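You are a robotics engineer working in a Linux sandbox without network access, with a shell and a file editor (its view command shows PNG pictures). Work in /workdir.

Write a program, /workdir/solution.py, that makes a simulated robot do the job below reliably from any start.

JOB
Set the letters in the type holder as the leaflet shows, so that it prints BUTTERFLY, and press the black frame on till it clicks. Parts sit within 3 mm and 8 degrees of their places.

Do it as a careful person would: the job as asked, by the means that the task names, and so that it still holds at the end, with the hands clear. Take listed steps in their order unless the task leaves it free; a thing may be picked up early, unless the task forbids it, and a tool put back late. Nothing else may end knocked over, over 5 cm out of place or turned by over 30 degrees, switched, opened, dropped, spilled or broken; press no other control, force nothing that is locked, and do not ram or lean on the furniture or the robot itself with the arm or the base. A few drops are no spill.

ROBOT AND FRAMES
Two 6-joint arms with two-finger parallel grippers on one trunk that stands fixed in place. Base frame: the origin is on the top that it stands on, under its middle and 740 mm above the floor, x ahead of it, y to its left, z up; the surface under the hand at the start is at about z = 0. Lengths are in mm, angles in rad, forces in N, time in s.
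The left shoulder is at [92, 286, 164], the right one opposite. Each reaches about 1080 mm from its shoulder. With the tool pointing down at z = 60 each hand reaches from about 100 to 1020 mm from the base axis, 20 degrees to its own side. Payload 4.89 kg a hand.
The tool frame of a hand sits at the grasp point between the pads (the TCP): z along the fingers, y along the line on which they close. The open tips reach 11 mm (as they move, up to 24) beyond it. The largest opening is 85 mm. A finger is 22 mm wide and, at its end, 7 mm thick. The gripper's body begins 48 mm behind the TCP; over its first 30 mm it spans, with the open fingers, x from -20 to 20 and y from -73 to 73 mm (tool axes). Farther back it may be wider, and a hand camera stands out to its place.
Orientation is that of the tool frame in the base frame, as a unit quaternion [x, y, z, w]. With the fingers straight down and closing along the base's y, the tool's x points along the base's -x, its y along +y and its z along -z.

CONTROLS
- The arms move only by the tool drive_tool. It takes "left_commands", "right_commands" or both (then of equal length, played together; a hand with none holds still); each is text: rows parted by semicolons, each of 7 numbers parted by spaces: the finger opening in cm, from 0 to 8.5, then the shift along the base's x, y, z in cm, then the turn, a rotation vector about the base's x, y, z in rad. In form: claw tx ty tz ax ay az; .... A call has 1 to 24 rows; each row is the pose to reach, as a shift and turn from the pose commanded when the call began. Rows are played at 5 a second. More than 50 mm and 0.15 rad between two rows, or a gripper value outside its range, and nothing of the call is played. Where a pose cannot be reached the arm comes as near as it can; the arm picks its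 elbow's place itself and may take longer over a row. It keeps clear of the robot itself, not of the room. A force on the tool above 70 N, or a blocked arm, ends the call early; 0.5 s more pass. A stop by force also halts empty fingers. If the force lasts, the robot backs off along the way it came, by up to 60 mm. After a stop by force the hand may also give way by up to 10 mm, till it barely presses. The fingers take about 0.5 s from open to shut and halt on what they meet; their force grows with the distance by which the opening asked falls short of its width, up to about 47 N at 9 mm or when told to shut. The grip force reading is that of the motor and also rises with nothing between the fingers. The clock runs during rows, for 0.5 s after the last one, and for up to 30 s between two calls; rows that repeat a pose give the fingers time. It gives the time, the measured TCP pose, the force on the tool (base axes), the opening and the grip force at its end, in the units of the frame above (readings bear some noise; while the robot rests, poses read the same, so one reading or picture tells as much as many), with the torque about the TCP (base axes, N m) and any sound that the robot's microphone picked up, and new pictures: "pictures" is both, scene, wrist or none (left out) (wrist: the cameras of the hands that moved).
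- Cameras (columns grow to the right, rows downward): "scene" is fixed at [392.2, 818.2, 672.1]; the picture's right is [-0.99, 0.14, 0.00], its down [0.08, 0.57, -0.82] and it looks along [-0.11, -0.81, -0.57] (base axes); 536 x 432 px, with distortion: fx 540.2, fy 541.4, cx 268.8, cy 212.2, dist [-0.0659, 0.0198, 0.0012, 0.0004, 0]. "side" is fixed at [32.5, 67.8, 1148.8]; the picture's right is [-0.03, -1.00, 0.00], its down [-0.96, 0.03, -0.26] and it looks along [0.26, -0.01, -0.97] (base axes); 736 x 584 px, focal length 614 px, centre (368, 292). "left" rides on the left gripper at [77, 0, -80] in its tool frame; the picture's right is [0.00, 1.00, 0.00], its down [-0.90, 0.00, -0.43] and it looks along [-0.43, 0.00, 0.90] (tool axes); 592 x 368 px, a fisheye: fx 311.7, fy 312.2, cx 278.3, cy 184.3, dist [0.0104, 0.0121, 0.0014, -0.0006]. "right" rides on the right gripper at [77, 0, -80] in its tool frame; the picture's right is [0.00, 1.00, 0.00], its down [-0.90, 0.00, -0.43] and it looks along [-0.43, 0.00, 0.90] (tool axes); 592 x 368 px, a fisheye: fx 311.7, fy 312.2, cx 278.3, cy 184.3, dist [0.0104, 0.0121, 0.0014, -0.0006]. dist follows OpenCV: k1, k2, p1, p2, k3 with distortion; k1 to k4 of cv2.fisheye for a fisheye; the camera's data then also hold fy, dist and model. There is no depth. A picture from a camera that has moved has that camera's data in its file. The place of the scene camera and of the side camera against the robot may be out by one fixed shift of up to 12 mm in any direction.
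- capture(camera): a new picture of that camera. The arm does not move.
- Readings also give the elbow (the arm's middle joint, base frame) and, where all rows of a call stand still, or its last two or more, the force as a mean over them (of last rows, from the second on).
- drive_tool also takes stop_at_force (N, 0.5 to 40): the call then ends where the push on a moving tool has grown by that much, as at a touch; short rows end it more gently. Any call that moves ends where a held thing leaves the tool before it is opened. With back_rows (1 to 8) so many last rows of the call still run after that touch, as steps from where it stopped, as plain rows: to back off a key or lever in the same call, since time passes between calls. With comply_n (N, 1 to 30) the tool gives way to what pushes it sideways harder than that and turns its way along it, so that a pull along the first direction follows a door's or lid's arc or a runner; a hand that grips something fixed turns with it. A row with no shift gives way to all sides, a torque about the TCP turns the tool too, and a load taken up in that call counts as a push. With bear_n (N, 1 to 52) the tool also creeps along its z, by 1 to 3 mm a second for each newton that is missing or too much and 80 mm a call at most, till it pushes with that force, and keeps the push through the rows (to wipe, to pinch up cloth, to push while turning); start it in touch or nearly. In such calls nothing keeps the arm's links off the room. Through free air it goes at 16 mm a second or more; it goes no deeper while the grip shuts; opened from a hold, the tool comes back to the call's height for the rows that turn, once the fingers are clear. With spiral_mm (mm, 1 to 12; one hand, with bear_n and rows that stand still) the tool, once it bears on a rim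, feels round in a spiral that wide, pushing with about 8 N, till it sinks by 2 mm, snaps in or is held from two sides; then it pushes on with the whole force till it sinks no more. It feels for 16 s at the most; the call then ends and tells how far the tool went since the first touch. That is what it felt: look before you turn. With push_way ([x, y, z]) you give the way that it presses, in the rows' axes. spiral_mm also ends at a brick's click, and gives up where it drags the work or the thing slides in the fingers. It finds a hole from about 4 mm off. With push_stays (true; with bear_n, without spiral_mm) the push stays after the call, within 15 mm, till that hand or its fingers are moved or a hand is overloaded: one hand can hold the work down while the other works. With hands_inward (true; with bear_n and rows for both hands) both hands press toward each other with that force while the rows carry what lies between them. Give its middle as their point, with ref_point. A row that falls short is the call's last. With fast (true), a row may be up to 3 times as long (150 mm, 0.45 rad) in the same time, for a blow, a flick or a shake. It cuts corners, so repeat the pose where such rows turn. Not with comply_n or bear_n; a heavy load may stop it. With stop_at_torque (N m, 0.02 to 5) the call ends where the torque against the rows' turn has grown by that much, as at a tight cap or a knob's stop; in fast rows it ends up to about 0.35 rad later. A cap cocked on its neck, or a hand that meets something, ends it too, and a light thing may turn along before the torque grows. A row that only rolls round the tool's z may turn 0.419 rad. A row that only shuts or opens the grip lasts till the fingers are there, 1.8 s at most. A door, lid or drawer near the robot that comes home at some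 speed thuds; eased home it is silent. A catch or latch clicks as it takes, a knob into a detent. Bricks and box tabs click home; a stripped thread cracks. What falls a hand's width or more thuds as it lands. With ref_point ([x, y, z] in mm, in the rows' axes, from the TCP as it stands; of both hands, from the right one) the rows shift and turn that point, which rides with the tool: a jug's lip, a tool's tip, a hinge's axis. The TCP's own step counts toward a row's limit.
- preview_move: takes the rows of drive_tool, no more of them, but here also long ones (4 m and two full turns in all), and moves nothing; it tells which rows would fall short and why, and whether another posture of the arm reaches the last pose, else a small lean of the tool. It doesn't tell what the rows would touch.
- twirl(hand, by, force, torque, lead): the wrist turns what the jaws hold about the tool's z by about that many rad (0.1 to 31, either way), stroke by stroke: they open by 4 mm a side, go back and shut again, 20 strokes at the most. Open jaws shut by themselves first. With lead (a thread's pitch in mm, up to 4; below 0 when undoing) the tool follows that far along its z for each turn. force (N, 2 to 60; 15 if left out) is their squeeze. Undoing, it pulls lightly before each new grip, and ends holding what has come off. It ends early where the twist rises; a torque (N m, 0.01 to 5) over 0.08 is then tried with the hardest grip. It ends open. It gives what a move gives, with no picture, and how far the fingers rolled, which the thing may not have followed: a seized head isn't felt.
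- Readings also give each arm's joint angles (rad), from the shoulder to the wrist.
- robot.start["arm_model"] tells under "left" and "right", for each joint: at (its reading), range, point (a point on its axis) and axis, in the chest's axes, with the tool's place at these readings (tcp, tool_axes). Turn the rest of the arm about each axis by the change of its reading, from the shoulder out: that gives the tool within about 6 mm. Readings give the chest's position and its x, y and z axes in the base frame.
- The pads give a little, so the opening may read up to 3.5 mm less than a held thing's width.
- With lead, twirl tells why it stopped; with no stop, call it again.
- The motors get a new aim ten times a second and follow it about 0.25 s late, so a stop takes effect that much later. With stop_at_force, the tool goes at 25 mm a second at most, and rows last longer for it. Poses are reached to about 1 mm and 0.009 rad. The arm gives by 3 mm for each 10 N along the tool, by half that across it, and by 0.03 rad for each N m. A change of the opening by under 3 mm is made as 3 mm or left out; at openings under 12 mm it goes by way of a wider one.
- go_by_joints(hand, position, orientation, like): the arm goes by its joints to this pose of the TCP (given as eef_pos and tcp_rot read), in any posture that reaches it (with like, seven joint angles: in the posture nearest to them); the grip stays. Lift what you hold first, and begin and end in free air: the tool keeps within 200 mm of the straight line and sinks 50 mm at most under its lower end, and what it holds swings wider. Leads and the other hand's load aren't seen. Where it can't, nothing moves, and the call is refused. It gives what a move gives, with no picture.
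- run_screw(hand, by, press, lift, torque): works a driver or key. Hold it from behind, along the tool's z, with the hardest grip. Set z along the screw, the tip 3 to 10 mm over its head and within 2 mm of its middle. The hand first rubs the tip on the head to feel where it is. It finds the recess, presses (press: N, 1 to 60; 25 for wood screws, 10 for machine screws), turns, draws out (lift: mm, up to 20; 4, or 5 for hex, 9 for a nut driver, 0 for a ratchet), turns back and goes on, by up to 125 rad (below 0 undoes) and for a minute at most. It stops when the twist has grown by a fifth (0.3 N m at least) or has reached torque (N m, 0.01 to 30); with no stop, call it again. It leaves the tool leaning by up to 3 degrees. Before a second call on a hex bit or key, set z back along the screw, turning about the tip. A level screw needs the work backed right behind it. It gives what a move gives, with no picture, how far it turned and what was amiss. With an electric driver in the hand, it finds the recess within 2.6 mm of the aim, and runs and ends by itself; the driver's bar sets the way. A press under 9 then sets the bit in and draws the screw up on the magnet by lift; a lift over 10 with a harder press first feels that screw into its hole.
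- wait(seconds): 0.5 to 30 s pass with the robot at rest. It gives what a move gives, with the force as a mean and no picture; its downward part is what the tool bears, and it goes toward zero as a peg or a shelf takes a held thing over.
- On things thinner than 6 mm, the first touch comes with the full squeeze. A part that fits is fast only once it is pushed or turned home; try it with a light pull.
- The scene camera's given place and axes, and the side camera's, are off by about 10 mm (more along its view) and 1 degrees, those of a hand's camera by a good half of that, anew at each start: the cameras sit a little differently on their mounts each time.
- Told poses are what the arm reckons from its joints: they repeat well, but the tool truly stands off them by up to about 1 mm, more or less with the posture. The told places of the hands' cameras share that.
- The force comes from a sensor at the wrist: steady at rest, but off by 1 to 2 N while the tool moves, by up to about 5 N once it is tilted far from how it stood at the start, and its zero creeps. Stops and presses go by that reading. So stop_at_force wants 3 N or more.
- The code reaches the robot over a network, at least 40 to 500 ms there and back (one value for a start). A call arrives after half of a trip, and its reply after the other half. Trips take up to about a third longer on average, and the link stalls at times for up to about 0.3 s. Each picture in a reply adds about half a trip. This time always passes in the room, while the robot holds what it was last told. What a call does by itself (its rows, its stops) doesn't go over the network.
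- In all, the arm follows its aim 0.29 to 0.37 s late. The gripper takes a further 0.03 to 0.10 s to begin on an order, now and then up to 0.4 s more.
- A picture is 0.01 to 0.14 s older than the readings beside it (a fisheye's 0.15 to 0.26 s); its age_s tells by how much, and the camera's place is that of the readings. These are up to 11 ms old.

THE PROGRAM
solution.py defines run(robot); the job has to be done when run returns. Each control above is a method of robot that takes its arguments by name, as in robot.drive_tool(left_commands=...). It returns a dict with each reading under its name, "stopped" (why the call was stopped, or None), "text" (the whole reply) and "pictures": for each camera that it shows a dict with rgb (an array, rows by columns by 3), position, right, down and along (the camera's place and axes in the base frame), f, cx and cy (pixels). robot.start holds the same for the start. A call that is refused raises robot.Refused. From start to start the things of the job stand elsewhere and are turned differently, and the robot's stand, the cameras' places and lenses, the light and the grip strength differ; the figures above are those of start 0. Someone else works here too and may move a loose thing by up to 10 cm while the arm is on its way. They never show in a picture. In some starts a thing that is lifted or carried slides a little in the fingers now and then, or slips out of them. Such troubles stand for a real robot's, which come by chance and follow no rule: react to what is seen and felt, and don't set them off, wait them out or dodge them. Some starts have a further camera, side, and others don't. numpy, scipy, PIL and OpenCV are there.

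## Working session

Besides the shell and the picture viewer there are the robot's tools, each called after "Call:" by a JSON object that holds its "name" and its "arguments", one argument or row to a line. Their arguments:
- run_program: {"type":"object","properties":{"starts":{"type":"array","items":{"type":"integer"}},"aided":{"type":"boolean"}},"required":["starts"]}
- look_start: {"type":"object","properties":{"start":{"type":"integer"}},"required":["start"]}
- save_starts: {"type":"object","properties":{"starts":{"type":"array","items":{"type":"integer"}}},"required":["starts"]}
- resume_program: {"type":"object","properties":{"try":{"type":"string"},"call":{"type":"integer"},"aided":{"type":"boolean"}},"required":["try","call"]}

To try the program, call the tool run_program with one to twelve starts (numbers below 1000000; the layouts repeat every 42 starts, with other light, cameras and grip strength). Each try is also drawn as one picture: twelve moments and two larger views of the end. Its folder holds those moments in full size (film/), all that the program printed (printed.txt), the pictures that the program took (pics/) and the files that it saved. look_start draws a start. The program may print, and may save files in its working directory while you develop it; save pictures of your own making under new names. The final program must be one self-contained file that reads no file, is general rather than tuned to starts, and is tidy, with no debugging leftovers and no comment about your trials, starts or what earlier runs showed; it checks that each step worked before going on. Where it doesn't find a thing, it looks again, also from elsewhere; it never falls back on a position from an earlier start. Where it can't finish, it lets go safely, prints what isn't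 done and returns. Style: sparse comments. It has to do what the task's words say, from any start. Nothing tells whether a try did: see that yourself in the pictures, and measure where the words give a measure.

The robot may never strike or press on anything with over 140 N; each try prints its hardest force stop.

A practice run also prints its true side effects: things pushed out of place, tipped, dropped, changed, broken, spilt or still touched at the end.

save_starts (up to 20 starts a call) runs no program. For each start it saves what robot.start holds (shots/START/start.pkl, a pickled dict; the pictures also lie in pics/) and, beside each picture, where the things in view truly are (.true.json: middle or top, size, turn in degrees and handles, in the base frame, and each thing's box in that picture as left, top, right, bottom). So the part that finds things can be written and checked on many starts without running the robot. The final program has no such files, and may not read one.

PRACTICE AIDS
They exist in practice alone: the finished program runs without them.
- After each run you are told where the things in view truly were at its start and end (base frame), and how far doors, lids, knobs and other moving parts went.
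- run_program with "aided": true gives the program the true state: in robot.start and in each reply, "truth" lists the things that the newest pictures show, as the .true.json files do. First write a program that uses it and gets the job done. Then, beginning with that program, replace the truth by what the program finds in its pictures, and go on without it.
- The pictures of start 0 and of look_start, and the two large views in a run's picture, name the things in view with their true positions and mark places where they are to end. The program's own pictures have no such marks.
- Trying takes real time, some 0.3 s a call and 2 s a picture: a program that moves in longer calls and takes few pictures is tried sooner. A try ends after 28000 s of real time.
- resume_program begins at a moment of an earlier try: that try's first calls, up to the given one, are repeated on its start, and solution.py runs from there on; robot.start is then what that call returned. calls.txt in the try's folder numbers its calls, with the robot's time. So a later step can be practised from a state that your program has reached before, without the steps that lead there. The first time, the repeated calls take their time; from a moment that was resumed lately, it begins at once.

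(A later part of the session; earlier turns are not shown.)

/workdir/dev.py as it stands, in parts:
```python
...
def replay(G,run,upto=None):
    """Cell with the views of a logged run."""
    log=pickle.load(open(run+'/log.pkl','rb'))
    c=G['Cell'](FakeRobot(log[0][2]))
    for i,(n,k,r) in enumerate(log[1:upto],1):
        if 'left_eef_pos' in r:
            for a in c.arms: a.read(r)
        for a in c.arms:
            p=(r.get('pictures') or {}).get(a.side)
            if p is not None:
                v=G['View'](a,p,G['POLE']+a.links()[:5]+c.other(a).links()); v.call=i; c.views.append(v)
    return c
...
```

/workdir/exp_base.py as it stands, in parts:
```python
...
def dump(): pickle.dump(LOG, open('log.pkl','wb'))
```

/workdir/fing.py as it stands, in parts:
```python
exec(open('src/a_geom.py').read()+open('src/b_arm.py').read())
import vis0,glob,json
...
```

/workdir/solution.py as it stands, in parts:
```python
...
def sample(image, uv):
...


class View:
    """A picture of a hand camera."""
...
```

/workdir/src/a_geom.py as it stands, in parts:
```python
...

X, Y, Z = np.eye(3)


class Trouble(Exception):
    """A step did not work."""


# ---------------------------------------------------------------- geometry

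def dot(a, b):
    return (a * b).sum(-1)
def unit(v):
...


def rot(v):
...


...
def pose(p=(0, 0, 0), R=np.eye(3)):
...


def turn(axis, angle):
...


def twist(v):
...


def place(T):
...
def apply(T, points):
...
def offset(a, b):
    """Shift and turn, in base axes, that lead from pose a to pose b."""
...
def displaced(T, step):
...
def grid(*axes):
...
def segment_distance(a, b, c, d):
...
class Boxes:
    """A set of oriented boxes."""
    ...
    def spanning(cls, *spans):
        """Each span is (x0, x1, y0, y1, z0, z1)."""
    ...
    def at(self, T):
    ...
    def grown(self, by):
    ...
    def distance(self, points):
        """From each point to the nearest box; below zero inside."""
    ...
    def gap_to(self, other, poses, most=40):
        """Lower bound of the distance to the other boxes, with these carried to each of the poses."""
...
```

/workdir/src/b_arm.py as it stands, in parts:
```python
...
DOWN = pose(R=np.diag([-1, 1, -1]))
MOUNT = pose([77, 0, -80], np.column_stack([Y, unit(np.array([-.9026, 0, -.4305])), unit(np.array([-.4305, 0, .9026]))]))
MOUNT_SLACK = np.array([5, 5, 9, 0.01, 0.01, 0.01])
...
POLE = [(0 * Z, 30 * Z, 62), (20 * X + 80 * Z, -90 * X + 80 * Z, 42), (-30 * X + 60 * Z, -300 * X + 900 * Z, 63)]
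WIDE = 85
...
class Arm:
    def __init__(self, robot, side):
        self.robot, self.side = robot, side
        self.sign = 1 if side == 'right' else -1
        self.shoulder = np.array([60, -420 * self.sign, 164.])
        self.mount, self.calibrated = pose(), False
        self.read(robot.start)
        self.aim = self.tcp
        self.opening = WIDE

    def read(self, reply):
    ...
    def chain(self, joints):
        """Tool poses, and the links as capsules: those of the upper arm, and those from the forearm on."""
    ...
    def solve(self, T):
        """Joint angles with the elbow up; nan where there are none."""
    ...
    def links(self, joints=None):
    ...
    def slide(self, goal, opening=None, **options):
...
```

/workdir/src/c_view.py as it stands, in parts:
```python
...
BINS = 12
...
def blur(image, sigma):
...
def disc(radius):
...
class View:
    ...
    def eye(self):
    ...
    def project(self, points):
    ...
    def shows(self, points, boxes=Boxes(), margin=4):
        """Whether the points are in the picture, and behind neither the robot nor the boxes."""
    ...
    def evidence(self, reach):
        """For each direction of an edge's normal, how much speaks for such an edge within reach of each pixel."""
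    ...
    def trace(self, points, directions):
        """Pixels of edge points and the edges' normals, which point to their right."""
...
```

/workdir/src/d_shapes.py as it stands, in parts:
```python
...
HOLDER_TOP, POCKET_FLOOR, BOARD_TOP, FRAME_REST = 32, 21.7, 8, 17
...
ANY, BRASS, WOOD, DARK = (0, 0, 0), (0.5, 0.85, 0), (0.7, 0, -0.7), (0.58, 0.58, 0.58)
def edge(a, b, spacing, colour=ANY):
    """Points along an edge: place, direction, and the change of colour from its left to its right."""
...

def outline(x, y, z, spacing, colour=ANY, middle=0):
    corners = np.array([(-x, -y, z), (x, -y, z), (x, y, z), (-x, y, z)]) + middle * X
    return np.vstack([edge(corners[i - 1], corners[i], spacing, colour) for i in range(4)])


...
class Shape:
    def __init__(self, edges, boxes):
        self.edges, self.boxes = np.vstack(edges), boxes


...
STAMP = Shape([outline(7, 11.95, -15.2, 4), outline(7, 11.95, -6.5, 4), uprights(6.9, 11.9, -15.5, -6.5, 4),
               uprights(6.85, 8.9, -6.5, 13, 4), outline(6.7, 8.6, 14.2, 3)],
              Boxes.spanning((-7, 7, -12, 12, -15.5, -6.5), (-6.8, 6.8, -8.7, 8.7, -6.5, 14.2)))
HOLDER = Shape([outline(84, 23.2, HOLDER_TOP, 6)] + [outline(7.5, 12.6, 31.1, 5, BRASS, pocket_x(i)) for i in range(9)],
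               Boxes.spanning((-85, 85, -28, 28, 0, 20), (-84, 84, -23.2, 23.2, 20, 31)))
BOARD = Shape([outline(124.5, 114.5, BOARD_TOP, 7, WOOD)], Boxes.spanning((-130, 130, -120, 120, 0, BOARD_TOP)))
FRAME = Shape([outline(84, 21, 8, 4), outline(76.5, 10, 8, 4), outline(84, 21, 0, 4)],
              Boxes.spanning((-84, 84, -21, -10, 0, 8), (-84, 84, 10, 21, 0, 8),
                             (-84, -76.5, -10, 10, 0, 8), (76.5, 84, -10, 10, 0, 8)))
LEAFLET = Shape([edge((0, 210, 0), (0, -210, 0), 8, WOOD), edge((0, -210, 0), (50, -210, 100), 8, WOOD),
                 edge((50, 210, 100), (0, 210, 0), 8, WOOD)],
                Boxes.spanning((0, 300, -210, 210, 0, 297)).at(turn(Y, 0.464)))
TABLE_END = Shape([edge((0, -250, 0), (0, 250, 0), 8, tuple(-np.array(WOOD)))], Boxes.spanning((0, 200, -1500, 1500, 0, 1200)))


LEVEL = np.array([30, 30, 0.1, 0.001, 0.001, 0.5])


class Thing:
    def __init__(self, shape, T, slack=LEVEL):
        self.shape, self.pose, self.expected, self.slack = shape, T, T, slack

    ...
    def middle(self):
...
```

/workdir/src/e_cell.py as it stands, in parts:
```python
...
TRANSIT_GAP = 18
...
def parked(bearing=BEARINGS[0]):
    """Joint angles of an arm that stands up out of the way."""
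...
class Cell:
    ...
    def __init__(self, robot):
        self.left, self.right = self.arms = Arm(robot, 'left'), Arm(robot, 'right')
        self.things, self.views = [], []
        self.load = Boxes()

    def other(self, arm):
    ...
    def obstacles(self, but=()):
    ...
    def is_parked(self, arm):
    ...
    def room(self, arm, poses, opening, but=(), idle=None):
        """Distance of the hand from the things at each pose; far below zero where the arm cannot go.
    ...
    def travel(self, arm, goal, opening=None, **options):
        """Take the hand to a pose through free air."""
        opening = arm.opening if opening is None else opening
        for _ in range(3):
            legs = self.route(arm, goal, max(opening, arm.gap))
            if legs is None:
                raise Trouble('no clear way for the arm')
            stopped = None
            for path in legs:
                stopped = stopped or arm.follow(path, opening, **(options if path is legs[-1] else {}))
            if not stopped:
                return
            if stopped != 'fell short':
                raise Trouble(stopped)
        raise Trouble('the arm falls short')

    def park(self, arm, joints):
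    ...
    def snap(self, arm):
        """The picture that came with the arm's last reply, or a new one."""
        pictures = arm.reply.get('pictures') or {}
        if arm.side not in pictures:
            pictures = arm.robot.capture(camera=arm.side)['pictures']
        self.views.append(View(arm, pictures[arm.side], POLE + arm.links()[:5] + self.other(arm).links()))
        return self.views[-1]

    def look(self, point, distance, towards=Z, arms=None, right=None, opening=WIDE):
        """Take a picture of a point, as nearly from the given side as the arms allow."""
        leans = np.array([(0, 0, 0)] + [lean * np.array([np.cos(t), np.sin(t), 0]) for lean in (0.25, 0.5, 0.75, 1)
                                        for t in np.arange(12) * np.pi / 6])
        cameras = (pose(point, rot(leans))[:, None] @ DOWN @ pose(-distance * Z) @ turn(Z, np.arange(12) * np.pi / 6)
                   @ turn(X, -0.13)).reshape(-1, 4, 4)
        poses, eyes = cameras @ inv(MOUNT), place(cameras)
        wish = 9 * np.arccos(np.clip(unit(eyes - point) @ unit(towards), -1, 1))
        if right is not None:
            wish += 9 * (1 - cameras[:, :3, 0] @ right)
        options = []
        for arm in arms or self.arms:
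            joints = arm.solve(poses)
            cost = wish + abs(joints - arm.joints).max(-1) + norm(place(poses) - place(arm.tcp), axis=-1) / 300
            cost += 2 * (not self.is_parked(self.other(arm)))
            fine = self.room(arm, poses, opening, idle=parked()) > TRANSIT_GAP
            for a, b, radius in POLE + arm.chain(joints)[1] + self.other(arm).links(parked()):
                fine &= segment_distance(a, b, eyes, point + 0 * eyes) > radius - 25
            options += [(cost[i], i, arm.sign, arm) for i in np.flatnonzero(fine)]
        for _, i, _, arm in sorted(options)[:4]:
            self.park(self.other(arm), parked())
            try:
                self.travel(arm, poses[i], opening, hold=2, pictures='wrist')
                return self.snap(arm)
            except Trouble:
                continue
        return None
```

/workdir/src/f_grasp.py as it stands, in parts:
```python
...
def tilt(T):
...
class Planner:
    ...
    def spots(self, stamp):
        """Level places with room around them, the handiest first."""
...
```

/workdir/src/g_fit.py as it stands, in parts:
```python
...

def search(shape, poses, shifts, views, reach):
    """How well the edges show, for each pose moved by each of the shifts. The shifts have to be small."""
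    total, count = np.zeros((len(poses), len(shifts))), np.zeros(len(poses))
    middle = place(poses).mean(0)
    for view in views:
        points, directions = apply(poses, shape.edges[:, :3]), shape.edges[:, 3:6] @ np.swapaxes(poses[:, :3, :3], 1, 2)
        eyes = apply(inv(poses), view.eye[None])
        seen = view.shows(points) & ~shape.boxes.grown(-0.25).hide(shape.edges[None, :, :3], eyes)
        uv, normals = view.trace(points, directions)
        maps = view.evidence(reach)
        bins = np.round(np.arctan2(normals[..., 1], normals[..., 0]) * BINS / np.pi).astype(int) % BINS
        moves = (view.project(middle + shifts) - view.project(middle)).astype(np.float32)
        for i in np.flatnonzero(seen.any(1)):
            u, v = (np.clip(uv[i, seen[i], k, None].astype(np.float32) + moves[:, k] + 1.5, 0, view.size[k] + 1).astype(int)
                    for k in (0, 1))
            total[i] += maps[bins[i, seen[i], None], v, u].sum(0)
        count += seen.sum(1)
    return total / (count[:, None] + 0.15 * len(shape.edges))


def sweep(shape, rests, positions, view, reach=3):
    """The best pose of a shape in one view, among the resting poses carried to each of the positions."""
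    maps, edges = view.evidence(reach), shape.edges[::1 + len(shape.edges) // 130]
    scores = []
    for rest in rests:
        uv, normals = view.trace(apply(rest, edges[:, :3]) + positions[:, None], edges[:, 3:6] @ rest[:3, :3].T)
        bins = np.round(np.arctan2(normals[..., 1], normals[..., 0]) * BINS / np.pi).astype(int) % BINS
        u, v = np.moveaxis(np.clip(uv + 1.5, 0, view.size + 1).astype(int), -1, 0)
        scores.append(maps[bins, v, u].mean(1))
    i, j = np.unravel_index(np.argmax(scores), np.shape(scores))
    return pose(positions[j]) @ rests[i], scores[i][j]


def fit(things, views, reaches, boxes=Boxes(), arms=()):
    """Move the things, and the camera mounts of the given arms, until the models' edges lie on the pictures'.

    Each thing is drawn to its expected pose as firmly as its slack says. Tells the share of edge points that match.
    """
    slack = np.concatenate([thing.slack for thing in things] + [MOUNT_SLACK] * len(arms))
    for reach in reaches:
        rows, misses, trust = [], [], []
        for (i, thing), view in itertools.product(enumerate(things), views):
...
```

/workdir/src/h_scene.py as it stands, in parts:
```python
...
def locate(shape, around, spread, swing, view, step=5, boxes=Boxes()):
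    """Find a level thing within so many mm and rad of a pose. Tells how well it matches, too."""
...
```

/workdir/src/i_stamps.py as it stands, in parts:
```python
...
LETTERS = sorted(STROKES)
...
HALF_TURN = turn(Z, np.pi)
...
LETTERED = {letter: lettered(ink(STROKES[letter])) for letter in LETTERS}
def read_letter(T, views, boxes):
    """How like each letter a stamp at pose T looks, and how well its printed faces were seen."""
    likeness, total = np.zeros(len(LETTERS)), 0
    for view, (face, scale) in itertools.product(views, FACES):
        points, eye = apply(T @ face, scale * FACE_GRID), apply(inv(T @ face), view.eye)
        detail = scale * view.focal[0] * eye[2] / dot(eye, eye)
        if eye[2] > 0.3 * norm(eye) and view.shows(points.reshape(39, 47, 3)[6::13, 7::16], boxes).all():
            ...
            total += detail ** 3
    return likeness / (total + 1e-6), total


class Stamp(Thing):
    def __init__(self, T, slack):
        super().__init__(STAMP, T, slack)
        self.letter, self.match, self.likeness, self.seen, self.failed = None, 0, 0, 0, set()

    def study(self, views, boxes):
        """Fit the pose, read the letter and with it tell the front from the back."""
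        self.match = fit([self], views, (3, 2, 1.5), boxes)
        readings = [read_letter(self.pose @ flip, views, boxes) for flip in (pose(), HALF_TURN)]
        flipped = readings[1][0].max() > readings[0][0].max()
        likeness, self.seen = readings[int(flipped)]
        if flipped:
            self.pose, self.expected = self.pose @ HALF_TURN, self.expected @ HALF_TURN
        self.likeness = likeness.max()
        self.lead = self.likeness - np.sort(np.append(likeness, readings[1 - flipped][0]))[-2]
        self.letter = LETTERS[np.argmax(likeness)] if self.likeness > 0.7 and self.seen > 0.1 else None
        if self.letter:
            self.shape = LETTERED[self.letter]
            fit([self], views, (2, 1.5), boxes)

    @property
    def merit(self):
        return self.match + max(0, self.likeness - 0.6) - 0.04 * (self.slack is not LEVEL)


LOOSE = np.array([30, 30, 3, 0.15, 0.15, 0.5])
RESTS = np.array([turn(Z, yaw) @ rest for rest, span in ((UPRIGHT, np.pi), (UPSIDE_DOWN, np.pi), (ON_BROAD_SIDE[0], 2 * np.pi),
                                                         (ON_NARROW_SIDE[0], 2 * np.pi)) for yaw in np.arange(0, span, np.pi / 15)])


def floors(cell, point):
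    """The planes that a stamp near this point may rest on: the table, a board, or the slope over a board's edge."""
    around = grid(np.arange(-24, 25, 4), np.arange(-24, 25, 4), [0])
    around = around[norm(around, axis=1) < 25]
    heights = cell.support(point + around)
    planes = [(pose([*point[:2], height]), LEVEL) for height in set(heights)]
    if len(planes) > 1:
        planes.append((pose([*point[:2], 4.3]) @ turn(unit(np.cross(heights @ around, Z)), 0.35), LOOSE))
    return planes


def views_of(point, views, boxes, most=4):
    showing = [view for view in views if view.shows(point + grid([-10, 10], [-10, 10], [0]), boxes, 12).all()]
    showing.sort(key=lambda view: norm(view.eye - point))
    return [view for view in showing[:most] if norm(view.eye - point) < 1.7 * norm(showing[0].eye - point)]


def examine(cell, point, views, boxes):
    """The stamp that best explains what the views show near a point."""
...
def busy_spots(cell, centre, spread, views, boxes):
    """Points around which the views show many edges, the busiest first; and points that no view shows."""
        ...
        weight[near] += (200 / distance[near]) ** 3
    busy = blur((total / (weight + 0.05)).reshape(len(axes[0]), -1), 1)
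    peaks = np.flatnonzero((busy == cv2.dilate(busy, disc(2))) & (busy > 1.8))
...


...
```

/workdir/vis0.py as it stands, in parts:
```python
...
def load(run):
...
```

View /workdir/v/a.png

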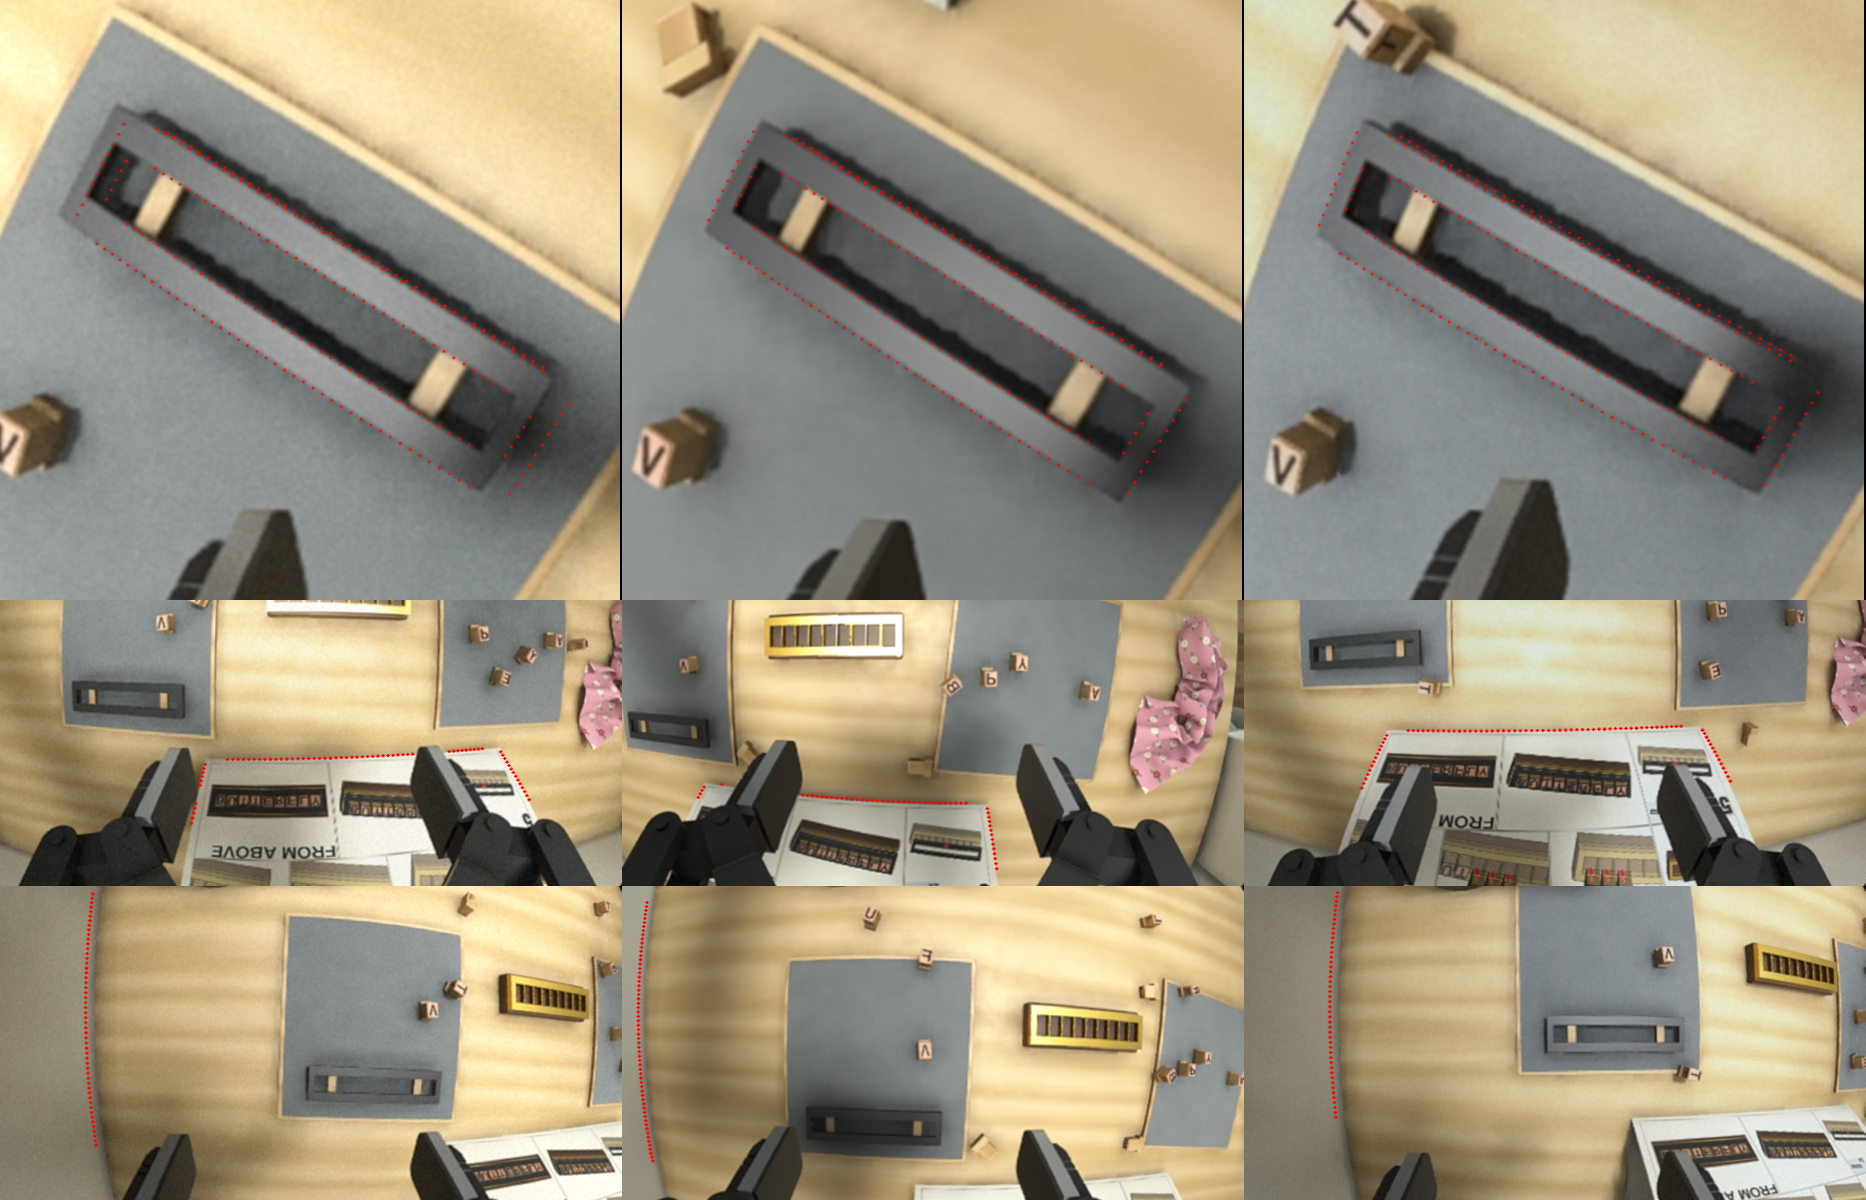

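```bash
cd /workdir && python3 - <<'EOF'
p='src/d_shapes.py'; s=open(p).read()
s=s.replace("""    return np.vstack([edge(corners[i - 1], corners[i], spacing, colour) for i in range(4)])
""","""    return np.vstack([edge(corners[i - 1], corners[i], spacing / (1 + 2 * (x > 3 * y and i % 2 == 0)), colour) for i in range(4)])
""")
s=s.replace("def outline(x, y, z, spacing, colour=ANY, middle=0):\n","def outline(x, y, z, spacing, colour=ANY, middle=0):\n    \"\"\"A level rectangle; the ends of a long one get more points.\"\"\"\n")
s=s.replace("outline(84, 23.2, HOLDER_TOP, 6)] + [outline(7.5, 12.6, 31.1,","outline(83.95, 23.3, HOLDER_TOP, 6)] + [outline(7.7, 12.85, 30.9,")
s=s.replace("outline(84, 21, 8, 4), outline(76.5, 10, 8, 4), outline(84, 21, 0, 4)","outline(83.9, 20.9, 7.85, 4), outline(76.6, 10, 7.85, 4), outline(83.9, 20.8, 0, 5)")
s=s.replace("(-84, 84, -21, -10, 0, 8), (-84, 84, 10, 21, 0, 8),","(-84, 84, -21, -10, 0, 7.9), (-84, 84, 10, 21, 0, 7.9),").replace("(-84, -76.5, -10, 10, 0, 8), (76.5, 84, -10, 10, 0, 8)","(-84, -76.5, -10, 10, 0, 7.9), (76.5, 84, -10, 10, 0, 7.9)")
s=s.replace("TABLE_END = Shape([edge((0, -250, 0), (0, 250, 0), 8, tuple(-np.array(WOOD)))], Boxes.spanning((0, 200, -1500, 1500, 0, 1200)))",
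"TABLE_END = Shape([edge((0, -200, 0), (0, 200, 0), 5, WOOD)], Boxes.spanning((10, 300, -1500, 1500, 0, 1200)))\nACROSS = turn(Z, -np.pi / 2)")
s=s.replace("def __init__(self, edges, boxes):\n        self.edges, self.boxes = np.vstack(edges), boxes","def __init__(self, edges, boxes):\n        self.edges, self.boxes = np.vstack([np.zeros((0, 9)), *edges]), boxes")
s=s.replace("LEVEL = np.array([30, 30, 0.1, 0.001, 0.001, 0.5])\n","LEVEL = np.array([30, 30, 0.1, 0.001, 0.001, 0.5])\nLOOSE = np.array([30, 30, 3, 0.15, 0.15, 0.5])\n")
s=s.replace("def __init__(self, shape, T, slack=LEVEL):","def __init__(self, shape, T=pose(), slack=LEVEL):")
open(p,'w').write(s)

p='src/g_fit.py'; s=open(p).read()
a=s.index("def sweep"); b=s.index("def fit(")
s=s[:a]+'''def sweep(shape, rests, positions, views):
    """The best of the poses that a shape takes when each resting pose is carried to each of the positions."""
    edges = shape.edges[::1 + len(shape.edges) // 130]
    scores = np.zeros((len(rests), len(positions)))
    for view, (i, rest) in itertools.product(views, enumerate(rests)):
        uv, normals = view.trace(apply(rest, edges[:, :3]) + positions[:, None], edges[:, 3:6] @ rest[:3, :3].T)
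        u, v = np.moveaxis(np.clip(uv + 1.5, 0, view.size + 1).astype(int), -1, 0)
        scores[i] += view.evidence(3)[direction_bin(normals), v, u].mean(1)
    i, j = np.unravel_index(np.argmax(scores), scores.shape)
    return pose(positions[j]) @ rests[i]


'''+s[b:]
s=s.replace("bins = np.round(np.arctan2(normals[..., 1], normals[..., 0]) * BINS / np.pi).astype(int) % BINS","bins = direction_bin(normals)")
s=s.replace("def search(","def direction_bin(normals):\n    return np.round(np.arctan2(normals[..., 1], normals[..., 0]) * BINS / np.pi).astype(int) % BINS\n\n\ndef search(")
s+='''def locate(shape, around, spread, swing, views, step=5, heights=(0,), slack=LEVEL, boxes=Boxes()):
    """Find a level thing within so many mm and rad of a pose. Tells how well it matches, too."""
    size = np.ptp(shape.edges[:, :2], axis=0).max()
    positions = place(around) + grid(*(np.arange(-(s // step), s // step + 1) * step for s in spread), heights)
    angles = np.linspace(-swing, swing, 2 * int(swing * size / step / 2.5) + 1)
    thing = Thing(shape, sweep(shape, turn(Z, angles) @ pose(R=around[:3, :3]), positions, views), slack)
    return thing, fit([thing], views, (4, 3, 2, 2), boxes)


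def calibrate(arm, thing, views):
    """Work out how the camera sits on the hand from several views of a thing. Tells how well they then agree."""
    arm.mount, start, points = pose(), thing.pose, thing.shape.edges[::5, :3]
    sightings = [locate(thing.shape, start, (39, 39), 0.06, [view], 3, np.arange(-24, 25, 6), LEVEL + 12 * np.eye(6)[2])[0] for view in views]
    seen = [view.project(apply(sighting.pose, points)) for view, sighting in zip(views, sightings)]

    def misses(v):
        arm.mount, thing.pose = twist(v[:6]), displaced(start, v[6:])
        return np.concatenate([(view.project(apply(thing.pose, points)) - uv).ravel() / 4 for view, uv in zip(views, seen)]
                              + [v[:6] / MOUNT_SLACK, offset(thing.pose, thing.expected) / thing.slack])

    misses(least_squares(misses, np.zeros(12), x_scale=np.tile(MOUNT_SLACK, 2)).x)
    return fit([thing], views, (3, 2, 1.5), arms=[arm])


'''
open(p,'w').write(s)

p='src/b_arm.py'; s=open(p).read()
s=s.replace("self.mount, self.calibrated = pose(), False","self.mount = pose()"); open(p,'w').write(s)

p='src/i_stamps.py'; s=open(p).read()
s=s.replace("LOOSE = np.array([30, 30, 3, 0.15, 0.15, 0.5])\n","")
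a=s.index("class Stamp(Thing)"); b=s.index("RESTS =")
s=s[:a]+'''class Stamp(Thing):
    def __init__(self, T, slack):
        super().__init__(STAMP, T, slack)
        self.letter, self.match, self.likeness = None, 0, 0
        self.failed, self.looks = set(), 0

    def name(self, letter):
        self.letter, self.shape = letter, LETTERED.get(letter, STAMP)

    def flip(self):
        self.pose, self.expected = self.pose @ HALF_TURN, self.expected @ HALF_TURN

    def study(self, views, boxes):
        """Fit the pose, read the letter and with it tell the front from the back."""
        self.match = fit([self], views, (3, 2, 1.5), boxes)
        readings = np.array([read_letter(self.pose @ flip, views, boxes) for flip in (pose(), HALF_TURN)])
        flipped, best = np.unravel_index(np.argmax(readings), readings.shape)
        self.likeness = readings.max()
        if flipped:
            self.flip()
        if self.likeness > 0.72:
            self.name(LETTERS[best])
            fit([self], views, (2, 1.5), boxes)

    @property
    def merit(self):
        return self.match + max(0, self.likeness - 0.6) - 0.04 * (self.slack is not LEVEL)

    def is_at(self, other):
        return norm(self.middle - other.middle) < 7 and self.pose[:3, 2] @ other.pose[:3, 2] > 0.85

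    def inherit(self, earlier):
        """Keep what was learnt about the same stamp before."""
        self.failed, self.looks = earlier.failed, earlier.looks
        if not self.letter:
            if self.pose[:3, 1] @ earlier.pose[:3, 1] < 0:
                self.flip()
            self.name(earlier.letter)


'''+s[b:]
s=s.replace('''"""How like each letter a stamp at pose T looks, and how well its printed faces were seen."""''','''"""How like each letter a stamp at pose T looks."""''')
s=s.replace("return likeness / (total + 1e-6), total","return likeness / max(total, 0.1)")
s=s.replace("""    return planes
""","""    if cell.holder.boxes.distance(np.array([*point[:2], HOLDER_TOP])) < 8:
        planes += [(pose([*point[:2], height]), LOOSE) for height in (POCKET_FLOOR, HOLDER_TOP)]
    return planes
""")
a=s.index("    busy = blur(")
s=s[:a]+'''    busy, spots = total / (weight + 0.05), []
    while busy.max() > 2.2:
        spots.append(points[busy.argmax()])
        busy[norm(points - spots[-1], axis=1) < 18] = 0
    return spots, points[free & (weight < 0.3)]


def find_stamps(cell, spots, views, boxes):
    """The stamps that the views show at these spots, apart from the known things in the boxes."""
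    found = []
    for spot in spots:
        others = sum((stamp.boxes for stamp in found if stamp.merit > 0.75), boxes)
        some = views_of(spot, views, boxes)
        if some and others.distance(spot) > (5 if cell.holder.boxes.distance(spot) < 20 else 8):
            found.append(examine(cell, spot, some, others))
    kept = []
    for stamp in sorted(found, key=lambda stamp: -stamp.merit):
        if stamp.merit > 0.45 and sum((other.boxes for other in kept), boxes).distance(stamp.middle) > 6:
            if stamp.boxes.gap_to(sum((other.boxes for other in kept), Boxes()), pose()[None]) > -2.5:
                kept.append(stamp)
    return kept


'''
s=s.replace("""    showing = [view for view in views if view.shows(point + grid([-10, 10], [-10, 10], [0]), boxes, 12).all()]
""","""    around = point + grid([-8, 0, 8], [-8, 0, 8], [4])
    showing = [view for view in views if view.shows(around, boxes, 12).mean() > 0.65]
""")
open(p,'w').write(s)

p='src/e_cell.py'; s=open(p).read()
a=s.index("    def look(")
s=s[:a]+'''    def look(self, point, distance, towards=Z, within=2, arms=None, right=None):
        """Take a picture of a point from within an angle of the given side; None where no arm can."""
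        leans = np.array([(0, 0, 0)] + [lean * np.array([np.cos(t), np.sin(t), 0]) for lean in (0.25, 0.5, 0.75, 1)
                                        for t in np.arange(12) * np.pi / 6])
        leans = leans[rot(leans)[:, :, 2] @ unit(towards) > np.cos(within)]
        sights = (pose(point, rot(leans))[:, None] @ DOWN @ turn(Z, np.arange(12) * np.pi / 6)).reshape(-1, 4, 4)
        variants = [(1, 0, 0), (1.3, 0, 1.5), (1.1, 0.5, 1.2), (1.1, -0.5, 1.2)]
        cameras = np.concatenate([sights @ pose(-far * distance * Z) @ turn(Y, aside) @ turn(X, -0.13) for far, aside, _ in variants])
        poses, eyes = cameras @ inv(MOUNT), place(cameras)
        wish = 9 * np.arccos(np.clip(unit(eyes - point) @ unit(towards), -1, 1)) + np.repeat(np.array(variants)[:, 2], len(sights))
        if right is not None:
            wish += 9 * (1 - cameras[:, :3, 0] @ right)
        options = []
        for arm in arms or self.arms:
            joints, opening = arm.solve(poses), self.sight_opening(arm)
            cost = wish + abs(joints - arm.joints).max(-1) + norm(place(poses) - place(arm.tcp), axis=-1) / 300
            cost += 2 * (not self.is_parked(self.other(arm)))
            fine = self.room(arm, poses, opening, idle=parked()) > TRANSIT_GAP
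            for a, b, radius in POLE + arm.chain(joints)[1] + self.other(arm).links(parked()):
                fine &= segment_distance(a, b, eyes, point + 0 * eyes) > radius - 15
            options += [(cost[i], i, arm.sign, arm) for i in np.flatnonzero(fine)]
        for _, i, _, arm in sorted(options)[:4]:
            self.park(self.other(arm), parked())
            try:
                self.travel(arm, poses[i], self.sight_opening(arm), hold=2, pictures='wrist')
                return self.snap(arm)
            except NoWay:
                continue
        return None

    def sight_opening(self, arm):
        return arm.opening if len(self.load.poses) else WIDE


'''
s=s.replace("raise Trouble('no clear way for the arm')","raise NoWay('no clear way for the arm')").replace("raise Trouble('the arm falls short')","raise NoWay('the arm falls short')")
s=s.replace("self.things, self.views = [], []\n","self.things, self.holder = [], None\n")
s=s.replace("""        self.views.append(View(arm, pictures[arm.side], POLE + arm.links()[:5] + self.other(arm).links()))
        return self.views[-1]
""","""        return View(arm, pictures[arm.side], POLE + arm.links()[:5] + self.other(arm).links())
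""")
open(p,'w').write(s)
p='src/a_geom.py'; s=open(p).read()
s=s.replace('''    """A step did not work."""
''','''    """A step did not work."""


class NoWay(Trouble):
    """The arm cannot get there."""
''').replace("X, Y, Z = np.eye(3)\n","WORD = 'BUTTERFLY'\nX, Y, Z = np.eye(3)\n"); open(p,'w').write(s)
p='dev.py'; s=open(p).read()
s=s.replace("    for i,(n,k,r) in enumerate(log[1:upto],1):","    c.views=[]\n    for i,(n,k,r) in enumerate(log[1:upto],1):"); open(p,'w').write(s)
EOF
rm src/h_scene.py
cat > src/j_scene.py <<'EOF'
# ---------------------------------------------------------------- keeping track of the table

def chroma(view, points):
    logs = np.log(sample(blur(view.tone, 1.5), view.project(points)))
    return 2 * (logs[:, ::2] - logs[:, 1:2])


class Scene(Cell):
    """The cell, with what the cameras have found in it."""

    def __init__(self, robot):
        super().__init__(robot)
        self.frame = self.leaflet = None
        self.seated, self.unseen = [], np.zeros((0, 3))
        self.unknown = Thing(Shape([], Boxes.spanning((0, 750, -700, 700, 0, 70), (690, 900, -900, 900, 0, 1200))))
        self.ends = {arm: Thing(TABLE_END, turn(Z, -arm.sign * np.pi / 2) @ pose(570 * X)) for arm in self.arms}
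        self.slope = Thing(Shape([], (LEAFLET.boxes.grown(260 * Y)).at(pose(390 * X))))
        self.things = [self.unknown, self.slope, *self.ends.values()]

    @property
    def stamps(self):
        return [thing for thing in self.things if isinstance(thing, Stamp) and thing not in self.seated]

    def in_the_way(self, but=()):
        """The things that may hide others."""
        some = [self.holder, self.frame, self.leaflet] + self.seated + self.stamps
        return sum((thing.boxes for thing in some if thing in self.things and thing not in but), Boxes())

    def replace(self, old, new):
        self.things = [thing for thing in self.things if thing is not old] + [new] * (new is not None)
        return new

    def overview(self, arm, x, y):
        view = self.look(np.array([x, y, 0.]), 400, arms=[arm], right=Y)
        if view is None:
            raise Trouble('the table cannot be seen')
        return view

    def find_holder(self, arm):
        for x, y in (330, 0), (260, -100), (260, 100):
            view = self.overview(arm, x, y)
            holder, match = locate(HOLDER, pose([x - 50, y, 0]) @ ACROSS, (160, 200), 0.5, [view], 5, (-12, 0, 12), LEVEL + 12 * np.eye(6)[2])
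            if match > 0.5:
                ray = holder.middle + HOLDER_TOP * Z - view.eye
                return Thing(HOLDER, pose(-ray * holder.middle[2] / ray[2]) @ holder.pose), view
        raise Trouble('the holder is not to be seen')

    def calibrate(self, arm):
        """Find the holder and, from several views of it, how the arm's camera sits."""
        for attempt in range(3):
            if attempt or self.holder is None:
                holder, self.survey_view = self.find_holder(arm)
                self.holder = self.replace(self.holder, holder)
            views = [self.look(self.holder.middle + 16 * Z, 190 + 15 * attempt, arms=[arm], right=right)
                     for right in (Y, arm.sign * X, -arm.sign * X)]
            if all(views) and calibrate(arm, self.holder, views) > 0.5:
                return views
        raise Trouble('the views of the holder do not agree')

    def find_surroundings(self, arm):
        """The board and the table's end on one side, and whatever else lies about there."""
        x, y, _ = self.holder.middle
        for shift in 0, 70, -70:
            view = self.overview(arm, x + 30 - abs(shift), y - (320 + shift) * arm.sign)
            board, match = locate(BOARD, pose([x + 50, y - 245 * arm.sign, 0]), (130, 130), 0.4, [view], 6)
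            if match > 0.3:
                self.things.append(board)
                break
        end, match = locate(TABLE_END, self.ends[arm].pose @ pose(80 * X), (0, 140), 0, [view], 3)
        if match > 0.3:
            self.ends[arm] = self.replace(self.ends[arm], end)
        return view

    def find_clutter(self, views):
        """Mark everything large that is neither bare table nor known."""
        xs, ys = np.arange(130, 700, 10), np.arange(-750, 750, 10)
        points = grid(xs, ys, [5])
        known = sum((thing.boxes for thing in self.things), Boxes()).grown(12)
        odd = np.zeros(len(points), np.uint8)
        for view in views:
            seen = view.shows(points, known) & (norm(points - view.eye, axis=1) < 600)
            colours = chroma(view, points[seen])
            odd[seen] |= (colours - np.median(colours, 0)) @ [0.7, 0.7] > 0.25
        odd = cv2.morphologyEx(odd.reshape(len(xs), -1), cv2.MORPH_CLOSE, disc(1))
        odd = cv2.morphologyEx(odd, cv2.MORPH_OPEN, np.ones((3, 3)))
        spans = []
        for i in range(0, len(xs), 3):
            runs = np.flatnonzero(np.diff(odd[i:i + 3].max(0), prepend=0, append=0)).reshape(-1, 2)
            spans += [(xs[i] - 5, xs[i] + 25, ys[a] - 5, ys[b - 1] + 5, 0, 60) for a, b in runs]
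        self.things.append(Thing(Shape([], Boxes.spanning(*spans))))

    def tour(self, arm):
        """Views of one side of the table."""
        stops = [(170, 170), (170, 340), (0, 340), (0, 170), (-170, 340), (-170, 170), (170 * arm.sign, 0)]
        x, y, _ = self.holder.middle
        views = [self.look(np.array([max(110, x + dx), y - dy * arm.sign, 15]), 235, 1e-3 * X + Z, 0.6, [arm]) for dx, dy in stops]
        return [view for view in views if view]

    def survey(self):
        for arm in self.arms:
            arm.slide(pose(max(0, 350 - place(arm.tcp)[2]) * Z) @ arm.aim)
        views, wide = [], []
        for arm in self.right, self.left:
            views += self.calibrate(arm)
            if arm is self.right:
                self.leaflet, match = locate(LEAFLET, pose(self.holder.middle + 200 * X), (120, 120), 0.2, [self.survey_view], 6)
                if match > 0.15:
                    self.slope.pose = self.leaflet.pose @ pose(-390 * X)
            wide.append(self.find_surroundings(arm))
            views += self.tour(arm)
        boards = [thing for thing in self.things if thing.shape is BOARD]
        fit([self.holder] + boards, views + wide, (3, 2, 2, 1.5), arms=self.arms)
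        self.leaflet, match = locate(LEAFLET, self.leaflet.pose, (0, 150), 0, views, 3)
        if match > 0.12:
            self.replace(self.slope, self.leaflet)
        self.find_frame(wide[:1], views)
        self.replace(self.unknown, Thing(TABLE_END, self.leaflet.pose @ pose(180 * X)))
        self.find_clutter(wide)
        self.unseen = self.scan(views, self.holder.middle, (330, 470))

    def find_frame(self, wide, near):
        around = pose(self.holder.middle + [130, -260, FRAME_REST]) @ ACROSS
        frame, match = locate(FRAME, around, (150, 180), 0.6, wide)
        near = views_of(frame.middle, near, Boxes())
        if near:
            frame, match = locate(FRAME, frame.pose, (10, 16), 0.04, near, 2)
        if match > 0.3:
            self.frame = self.replace(self.frame, frame)

    def scan(self, views, centre, spread, spots=()):
        """Add the stamps that the views show around a point. Tells which places they leave unseen."""
        boxes = self.in_the_way()
        busy, unseen = busy_spots(self, centre, spread, views, boxes)
        clear = sum((thing.boxes for thing in self.things if not len(thing.shape.edges)), Boxes())
        self.things += find_stamps(self, [*spots, *(spot for spot in busy if clear.distance(spot) > -12)], views, boxes)
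        return unseen

    def review(self, stamp, views, spread=60):
        """Look for a stamp where it is thought to be, and for new ones around it."""
        self.things.remove(stamp)
        known = self.stamps
        self.scan(views, stamp.middle, (spread, spread), [stamp.middle])
        for new in self.stamps:
            if new not in known and new.is_at(stamp):
                new.inherit(stamp)
                return new
        return None

    def inspect(self, stamp):
        """Take one more look at a stamp whose letter is in doubt, from a side not tried yet."""
        face, front = stamp.pose[:3, 2], stamp.pose[:3, 1] * np.sign(stamp.pose[0, 1])
        sides = [(Z, 1), (face + 0.8 * Z, 0.45), (0.8 * Z - front, 0.4), (0.8 * Z + front, 0.4)]
        towards, within = sides[stamp.looks]
        stamp.looks += 1
        view = self.look(stamp.middle, 160, towards, within) if towards[2] > 0.3 else None
        if view and views_of(stamp.middle, [view], self.in_the_way([stamp])):
            self.review(stamp, [view], 30)

    def search_at(self, point):
        view = self.look(point * [1, 1, 0] + 15 * Z, 235)
        if view:
            self.scan([view], point, (150, 150))
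            self.unseen = self.unseen[(norm(self.unseen - point, axis=1) > 130) | ~view.shows(self.unseen, margin=15)]
        self.unseen = self.unseen[norm((self.unseen - point)[:, :2], axis=1) > 40]

    def candidates(self, letter, hint):
        """Stamps that bear the letter, or may do so. The search goes on for as long as there are none."""
        places = [] if hint is None else [hint] + list(hint + grid([-90, 90], [-90, 90], [0]))
        tours = list(self.arms)
        while True:
            named = [stamp for stamp in self.stamps if stamp.letter == letter]
            doubtful = [stamp for stamp in self.stamps if stamp.likeness < 0.82 and stamp.looks < 4 and stamp.letter in (None, letter)]
            unread = [stamp for stamp in self.stamps if stamp.letter is None and stamp.match > 0.5]
            reachable = self.unseen[(self.unseen[:, 0] > -20) & (self.obstacles().distance(self.unseen) > 12)]
            if named:
                return named
            elif len(places) > 4:
                self.search_at(places.pop(0))
            elif doubtful:
                self.inspect(max(doubtful, key=lambda stamp: stamp.merit - 0.1 * stamp.looks))
            elif unread:
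                return unread
            elif places:
                self.search_at(places.pop(0))
            elif len(reachable) > 30:
                self.search_at(reachable[np.argmin(norm(reachable - self.holder.middle, axis=1))])
            elif tours:
                arm = tours.pop()
                views = self.tour(arm)
                self.things = [thing for thing in self.things if thing not in self.stamps or not views_of(thing.middle, views, Boxes())]
                self.scan(views, self.holder.middle - 200 * arm.sign * Y, (330, 320))
            else:
                raise Trouble(f'no stamp {letter} is to be seen')


EOF
cat > exp4.py <<'EOF'
def run(robot):
    s=Scene(robot); s.survey()
    print('holder',s.holder.middle,'frame',s.frame and s.frame.middle,'leaf',s.leaflet.middle,s.leaflet in s.things,'ends',[e.middle[1].round() for e in s.ends.values()],'clutter',[len(t.boxes.poses) for t in s.things if not len(t.shape.edges)],s.left.reply['clock'])
    for L in WORD:
        s.candidates(L,None)
    print(' '.join('%s(%.0f,%.0f t%.0f m%.2f)'%(t.letter,*t.middle[:2],np.degrees(tilt(t.pose)),t.merit) for t in s.stamps),s.left.reply['clock'],s.right.reply['clock'])
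    _pk.dump([(t.boxes.poses,t.boxes.halves) for t in s.things],open('things.pkl','wb'))
EOF
cat src/[a-j]_*.py exp4.py dev_log.py > solution.py; python3 -c "import solution"; ls src
```

```text
a_geom.py
b_arm.py
c_view.py
d_shapes.py
e_cell.py
f_grasp.py
g_fit.py
i_stamps.py
j_scene.py
```

Call:
{"name": "run_program", "arguments": {
  "starts": [49,63]
}}

```text
start 49: the program crashed; ended at 3 s after 2 calls; force stops 0; side effects: none; picture: runs/015_start49/film.png
truly, at the start (base frame, mm): letter b stamp middle [228.0, 353.0, 23.0], turned -116.0 degrees; letter u stamp middle [56.0, -225.0, 15.0], turned 80.0 degrees; letter t stamp middle [182.0, 265.0, 23.0], turned -159.0 degrees; letter t stamp middle [369.0, -133.0, 23.0], turned -12.0 degrees; letter e stamp middle [347.0, 214.0, 23.0], turned 109.0 degrees; letter r stamp middle [94.0, 283.0, 11.0], turned -96.0 degrees; letter f stamp middle [79.0, -113.0, 15.0], turned 140.0 degrees; letter l stamp middle [174.0, 334.0, 23.0], turned 101.0 degrees; letter y stamp middle [437.0, 297.0, 11.0], turned 92.0 degrees; clamp frame middle [323.0, -228.0, 21.0], turned -89.0 degrees; stamp leaflet middle [522.0, 8.0, 133.0], turned -89.0 degrees; floral fabric middle [287.0, 580.0, 24.0], its own corners [[220.0, 670.0, 5.0], [161.0, 574.0, 0.0], [300.0, 491.0, 26.0], [410.0, 493.0, 1.0]], 23% lying open; type holder middle [217.0, 53.0, 16.0], turned -90.0 degrees; letter p stamp middle [270.0, 222.0, 23.0], turned -81.0 degrees; journal leaflet middle [489.0, 989.0, 93.0], turned -90.0 degrees; letter v stamp middle [227.0, -170.0, 23.0], turned -84.0 degrees
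truly, at the end (base frame, mm): letter b stamp middle [228.0, 353.0, 23.0], turned -116.0 degrees; letter u stamp middle [56.0, -225.0, 15.0], turned 80.0 degrees; letter t stamp middle [182.0, 265.0, 23.0], turned -159.0 degrees; letter t stamp middle [369.0, -133.0, 23.0], turned -12.0 degrees; letter e stamp middle [347.0, 214.0, 23.0], turned 109.0 degrees; letter r stamp middle [94.0, 283.0, 11.0], turned -96.0 degrees; letter f stamp middle [79.0, -113.0, 15.0], turned 140.0 degrees; letter l stamp middle [174.0, 334.0, 23.0], turned 101.0 degrees; letter y stamp middle [437.0, 297.0, 11.0], turned 92.0 degrees; clamp frame middle [323.0, -228.0, 21.0], turned -89.0 degrees; stamp leaflet middle [522.0, 8.0, 133.0], turned -89.0 degrees; floral fabric middle [287.0, 580.0, 24.0], its own corners [[220.0, 670.0, 5.0], [161.0, 574.0, 0.0], [300.0, 491.0, 26.0], [410.0, 493.0, 1.0]], 23% lying open; type holder middle [217.0, 53.0, 16.0], turned -90.0 degrees; letter p stamp middle [270.0, 222.0, 23.0], turned -81.0 degrees; journal leaflet middle [489.0, 989.0, 93.0], turned -90.0 degrees; letter v stamp middle [227.0, -170.0, 23.0], turned -84.0 degrees
calls 3 real 2 cpu 1
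Traceback (most recent call last):
  File "solution.py", line 1305, in run
    try: _run(t)
         ~~~~^^^
  File "solution.py", line 1285, in run
    s=Scene(robot); s.survey()
                    ~~~~~~~~^^
  File "solution.py", line 1192, in survey
    views += self.calibrate(arm)
             ~~~~~~~~~~~~~~^^^^^
  File "solution.py", line 1140, in calibrate
    holder, self.survey_view = self.find_holder(arm)
                               ~~~~~~~~~~~~~~~~^^^^^
  File "solution.py", line 1129, in find_holder
    view = self.overview(arm, x, y)
  File "solution.py", line 1122, in overview
    view = self.look(np.array([x, y, 0.]), 400, arms=[arm], right=Y)
  File "solution.py", line 635, in look
    self.park(self.other(arm), parked())
    ~~~~~~~~~^^^^^^^^^^^^^^^^^^^^^^^^^^^
  File "solution.py", line 604, in park
    self.travel(arm, arm.chain(np.append(joints[:5], np.clip(arm.joints[5], -1.5, 1.5)))[0])
    ~~~~~~~~~~~^^^^^^^^^^^^^^^^^^^^^^^^^^^^^^^^^^^^^^^^^^^^^^^^^^^^^^^^^^^^^^^^^^^^^^^^^^^^^
  File "solution.py", line 592, in travel
    raise NoWay('no clear way for the arm')
<run_path>.NoWay: no clear way for the arm

start 63: the program ran to its end; ended at 140 s after 32 calls; force stops 0; side effects: none; picture: runs/015_start63/film.png
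truly, at the start (base frame, mm): letter b stamp middle [513.0, 46.0, 7.0], turned -58.0 degrees; letter u stamp middle [144.0, -351.0, 15.0], turned 22.0 degrees; letter t stamp middle [250.0, 225.0, 23.0], turned -35.0 degrees; letter t stamp middle [385.0, -351.0, 23.0], turned 90.0 degrees; letter e stamp middle [441.0, 287.0, 23.0], turned -107.0 degrees; letter r stamp middle [177.0, 76.0, 15.0], turned 139.0 degrees; letter f stamp middle [149.0, -304.0, 15.0], turned -77.0 degrees; letter l stamp middle [247.0, 181.0, 23.0], turned 128.0 degrees; letter y stamp middle [476.0, 274.0, 23.0], turned 91.0 degrees; clamp frame middle [437.0, -363.0, 21.0], turned -86.0 degrees; stamp leaflet middle [627.0, -97.0, 133.0], turned -90.0 degrees; floral fabric middle [387.0, 430.0, 24.0], its own corners [[320.0, 520.0, 5.0], [261.0, 424.0, 0.0], [400.0, 341.0, 26.0], [510.0, 343.0, 1.0]], 23% lying open; letter a stamp middle [365.0, 252.0, 23.0], turned -88.0 degrees; letter v stamp middle [338.0, -310.0, 23.0], turned -81.0 degrees; type board middle [358.0, -368.0, 9.0], turned -86.0 degrees; letter board middle [367.0, 182.0, 4.0], turned -88.0 degrees
truly, at the end (base frame, mm): letter b stamp middle [513.0, 46.0, 7.0], turned -58.0 degrees; letter u stamp middle [144.0, -351.0, 15.0], turned 22.0 degrees; letter t stamp middle [250.0, 225.0, 23.0], turned -35.0 degrees; letter t stamp middle [385.0, -351.0, 23.0], turned 90.0 degrees; letter e stamp middle [441.0, 287.0, 23.0], turned -107.0 degrees; letter r stamp middle [177.0, 76.0, 15.0], turned 139.0 degrees; letter f stamp middle [149.0, -304.0, 15.0], turned -77.0 degrees; letter l stamp middle [247.0, 181.0, 23.0], turned 128.0 degrees; letter y stamp middle [476.0, 274.0, 23.0], turned 91.0 degrees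; clamp frame middle [437.0, -363.0, 21.0], turned -86.0 degrees; letter p stamp middle [369.0, 112.0, 23.0], turned -81.0 degrees; stamp leaflet middle [627.0, -97.0, 133.0], turned -90.0 degrees; letter board middle [367.0, 182.0, 4.0], turned -88.0 degrees; type holder middle [317.0, -97.0, 16.0], turned -90.0 degrees; letter a stamp middle [365.0, 252.0, 23.0], turned -88.0 degrees; letter v stamp middle [338.0, -310.0, 23.0], turned -81.0 degrees
holder [317.385 -97.261  -0.023] frame [ 437.837 -362.905   17.073] leaf [ 531.633 -197.69     0.011] False ends [np.float64(570.0), np.float64(-570.0)] clutter [1, 10] 100.1
A(365,252 t0 m1.07) T(251,225 t0 m1.03) Y(477,274 t0 m1.03) L(247,181 t0 m1.02) V(339,-310 t0 m1.02) P(369,112 t0 m1.00) T(386,-352 t0 m0.97) E(442,287 t0 m0.97) R(177,76 t0 m0.91) F(149,-304 t0 m0.90) U(145,-351 t0 m0.84) None(482,-457 t99 m0.53) None(441,-432 t90 m0.47) None(501,80 t180 m0.45) B(514,46 t90 m0.74) 139.7 59.8
calls 33 real 144 cpu 50
```

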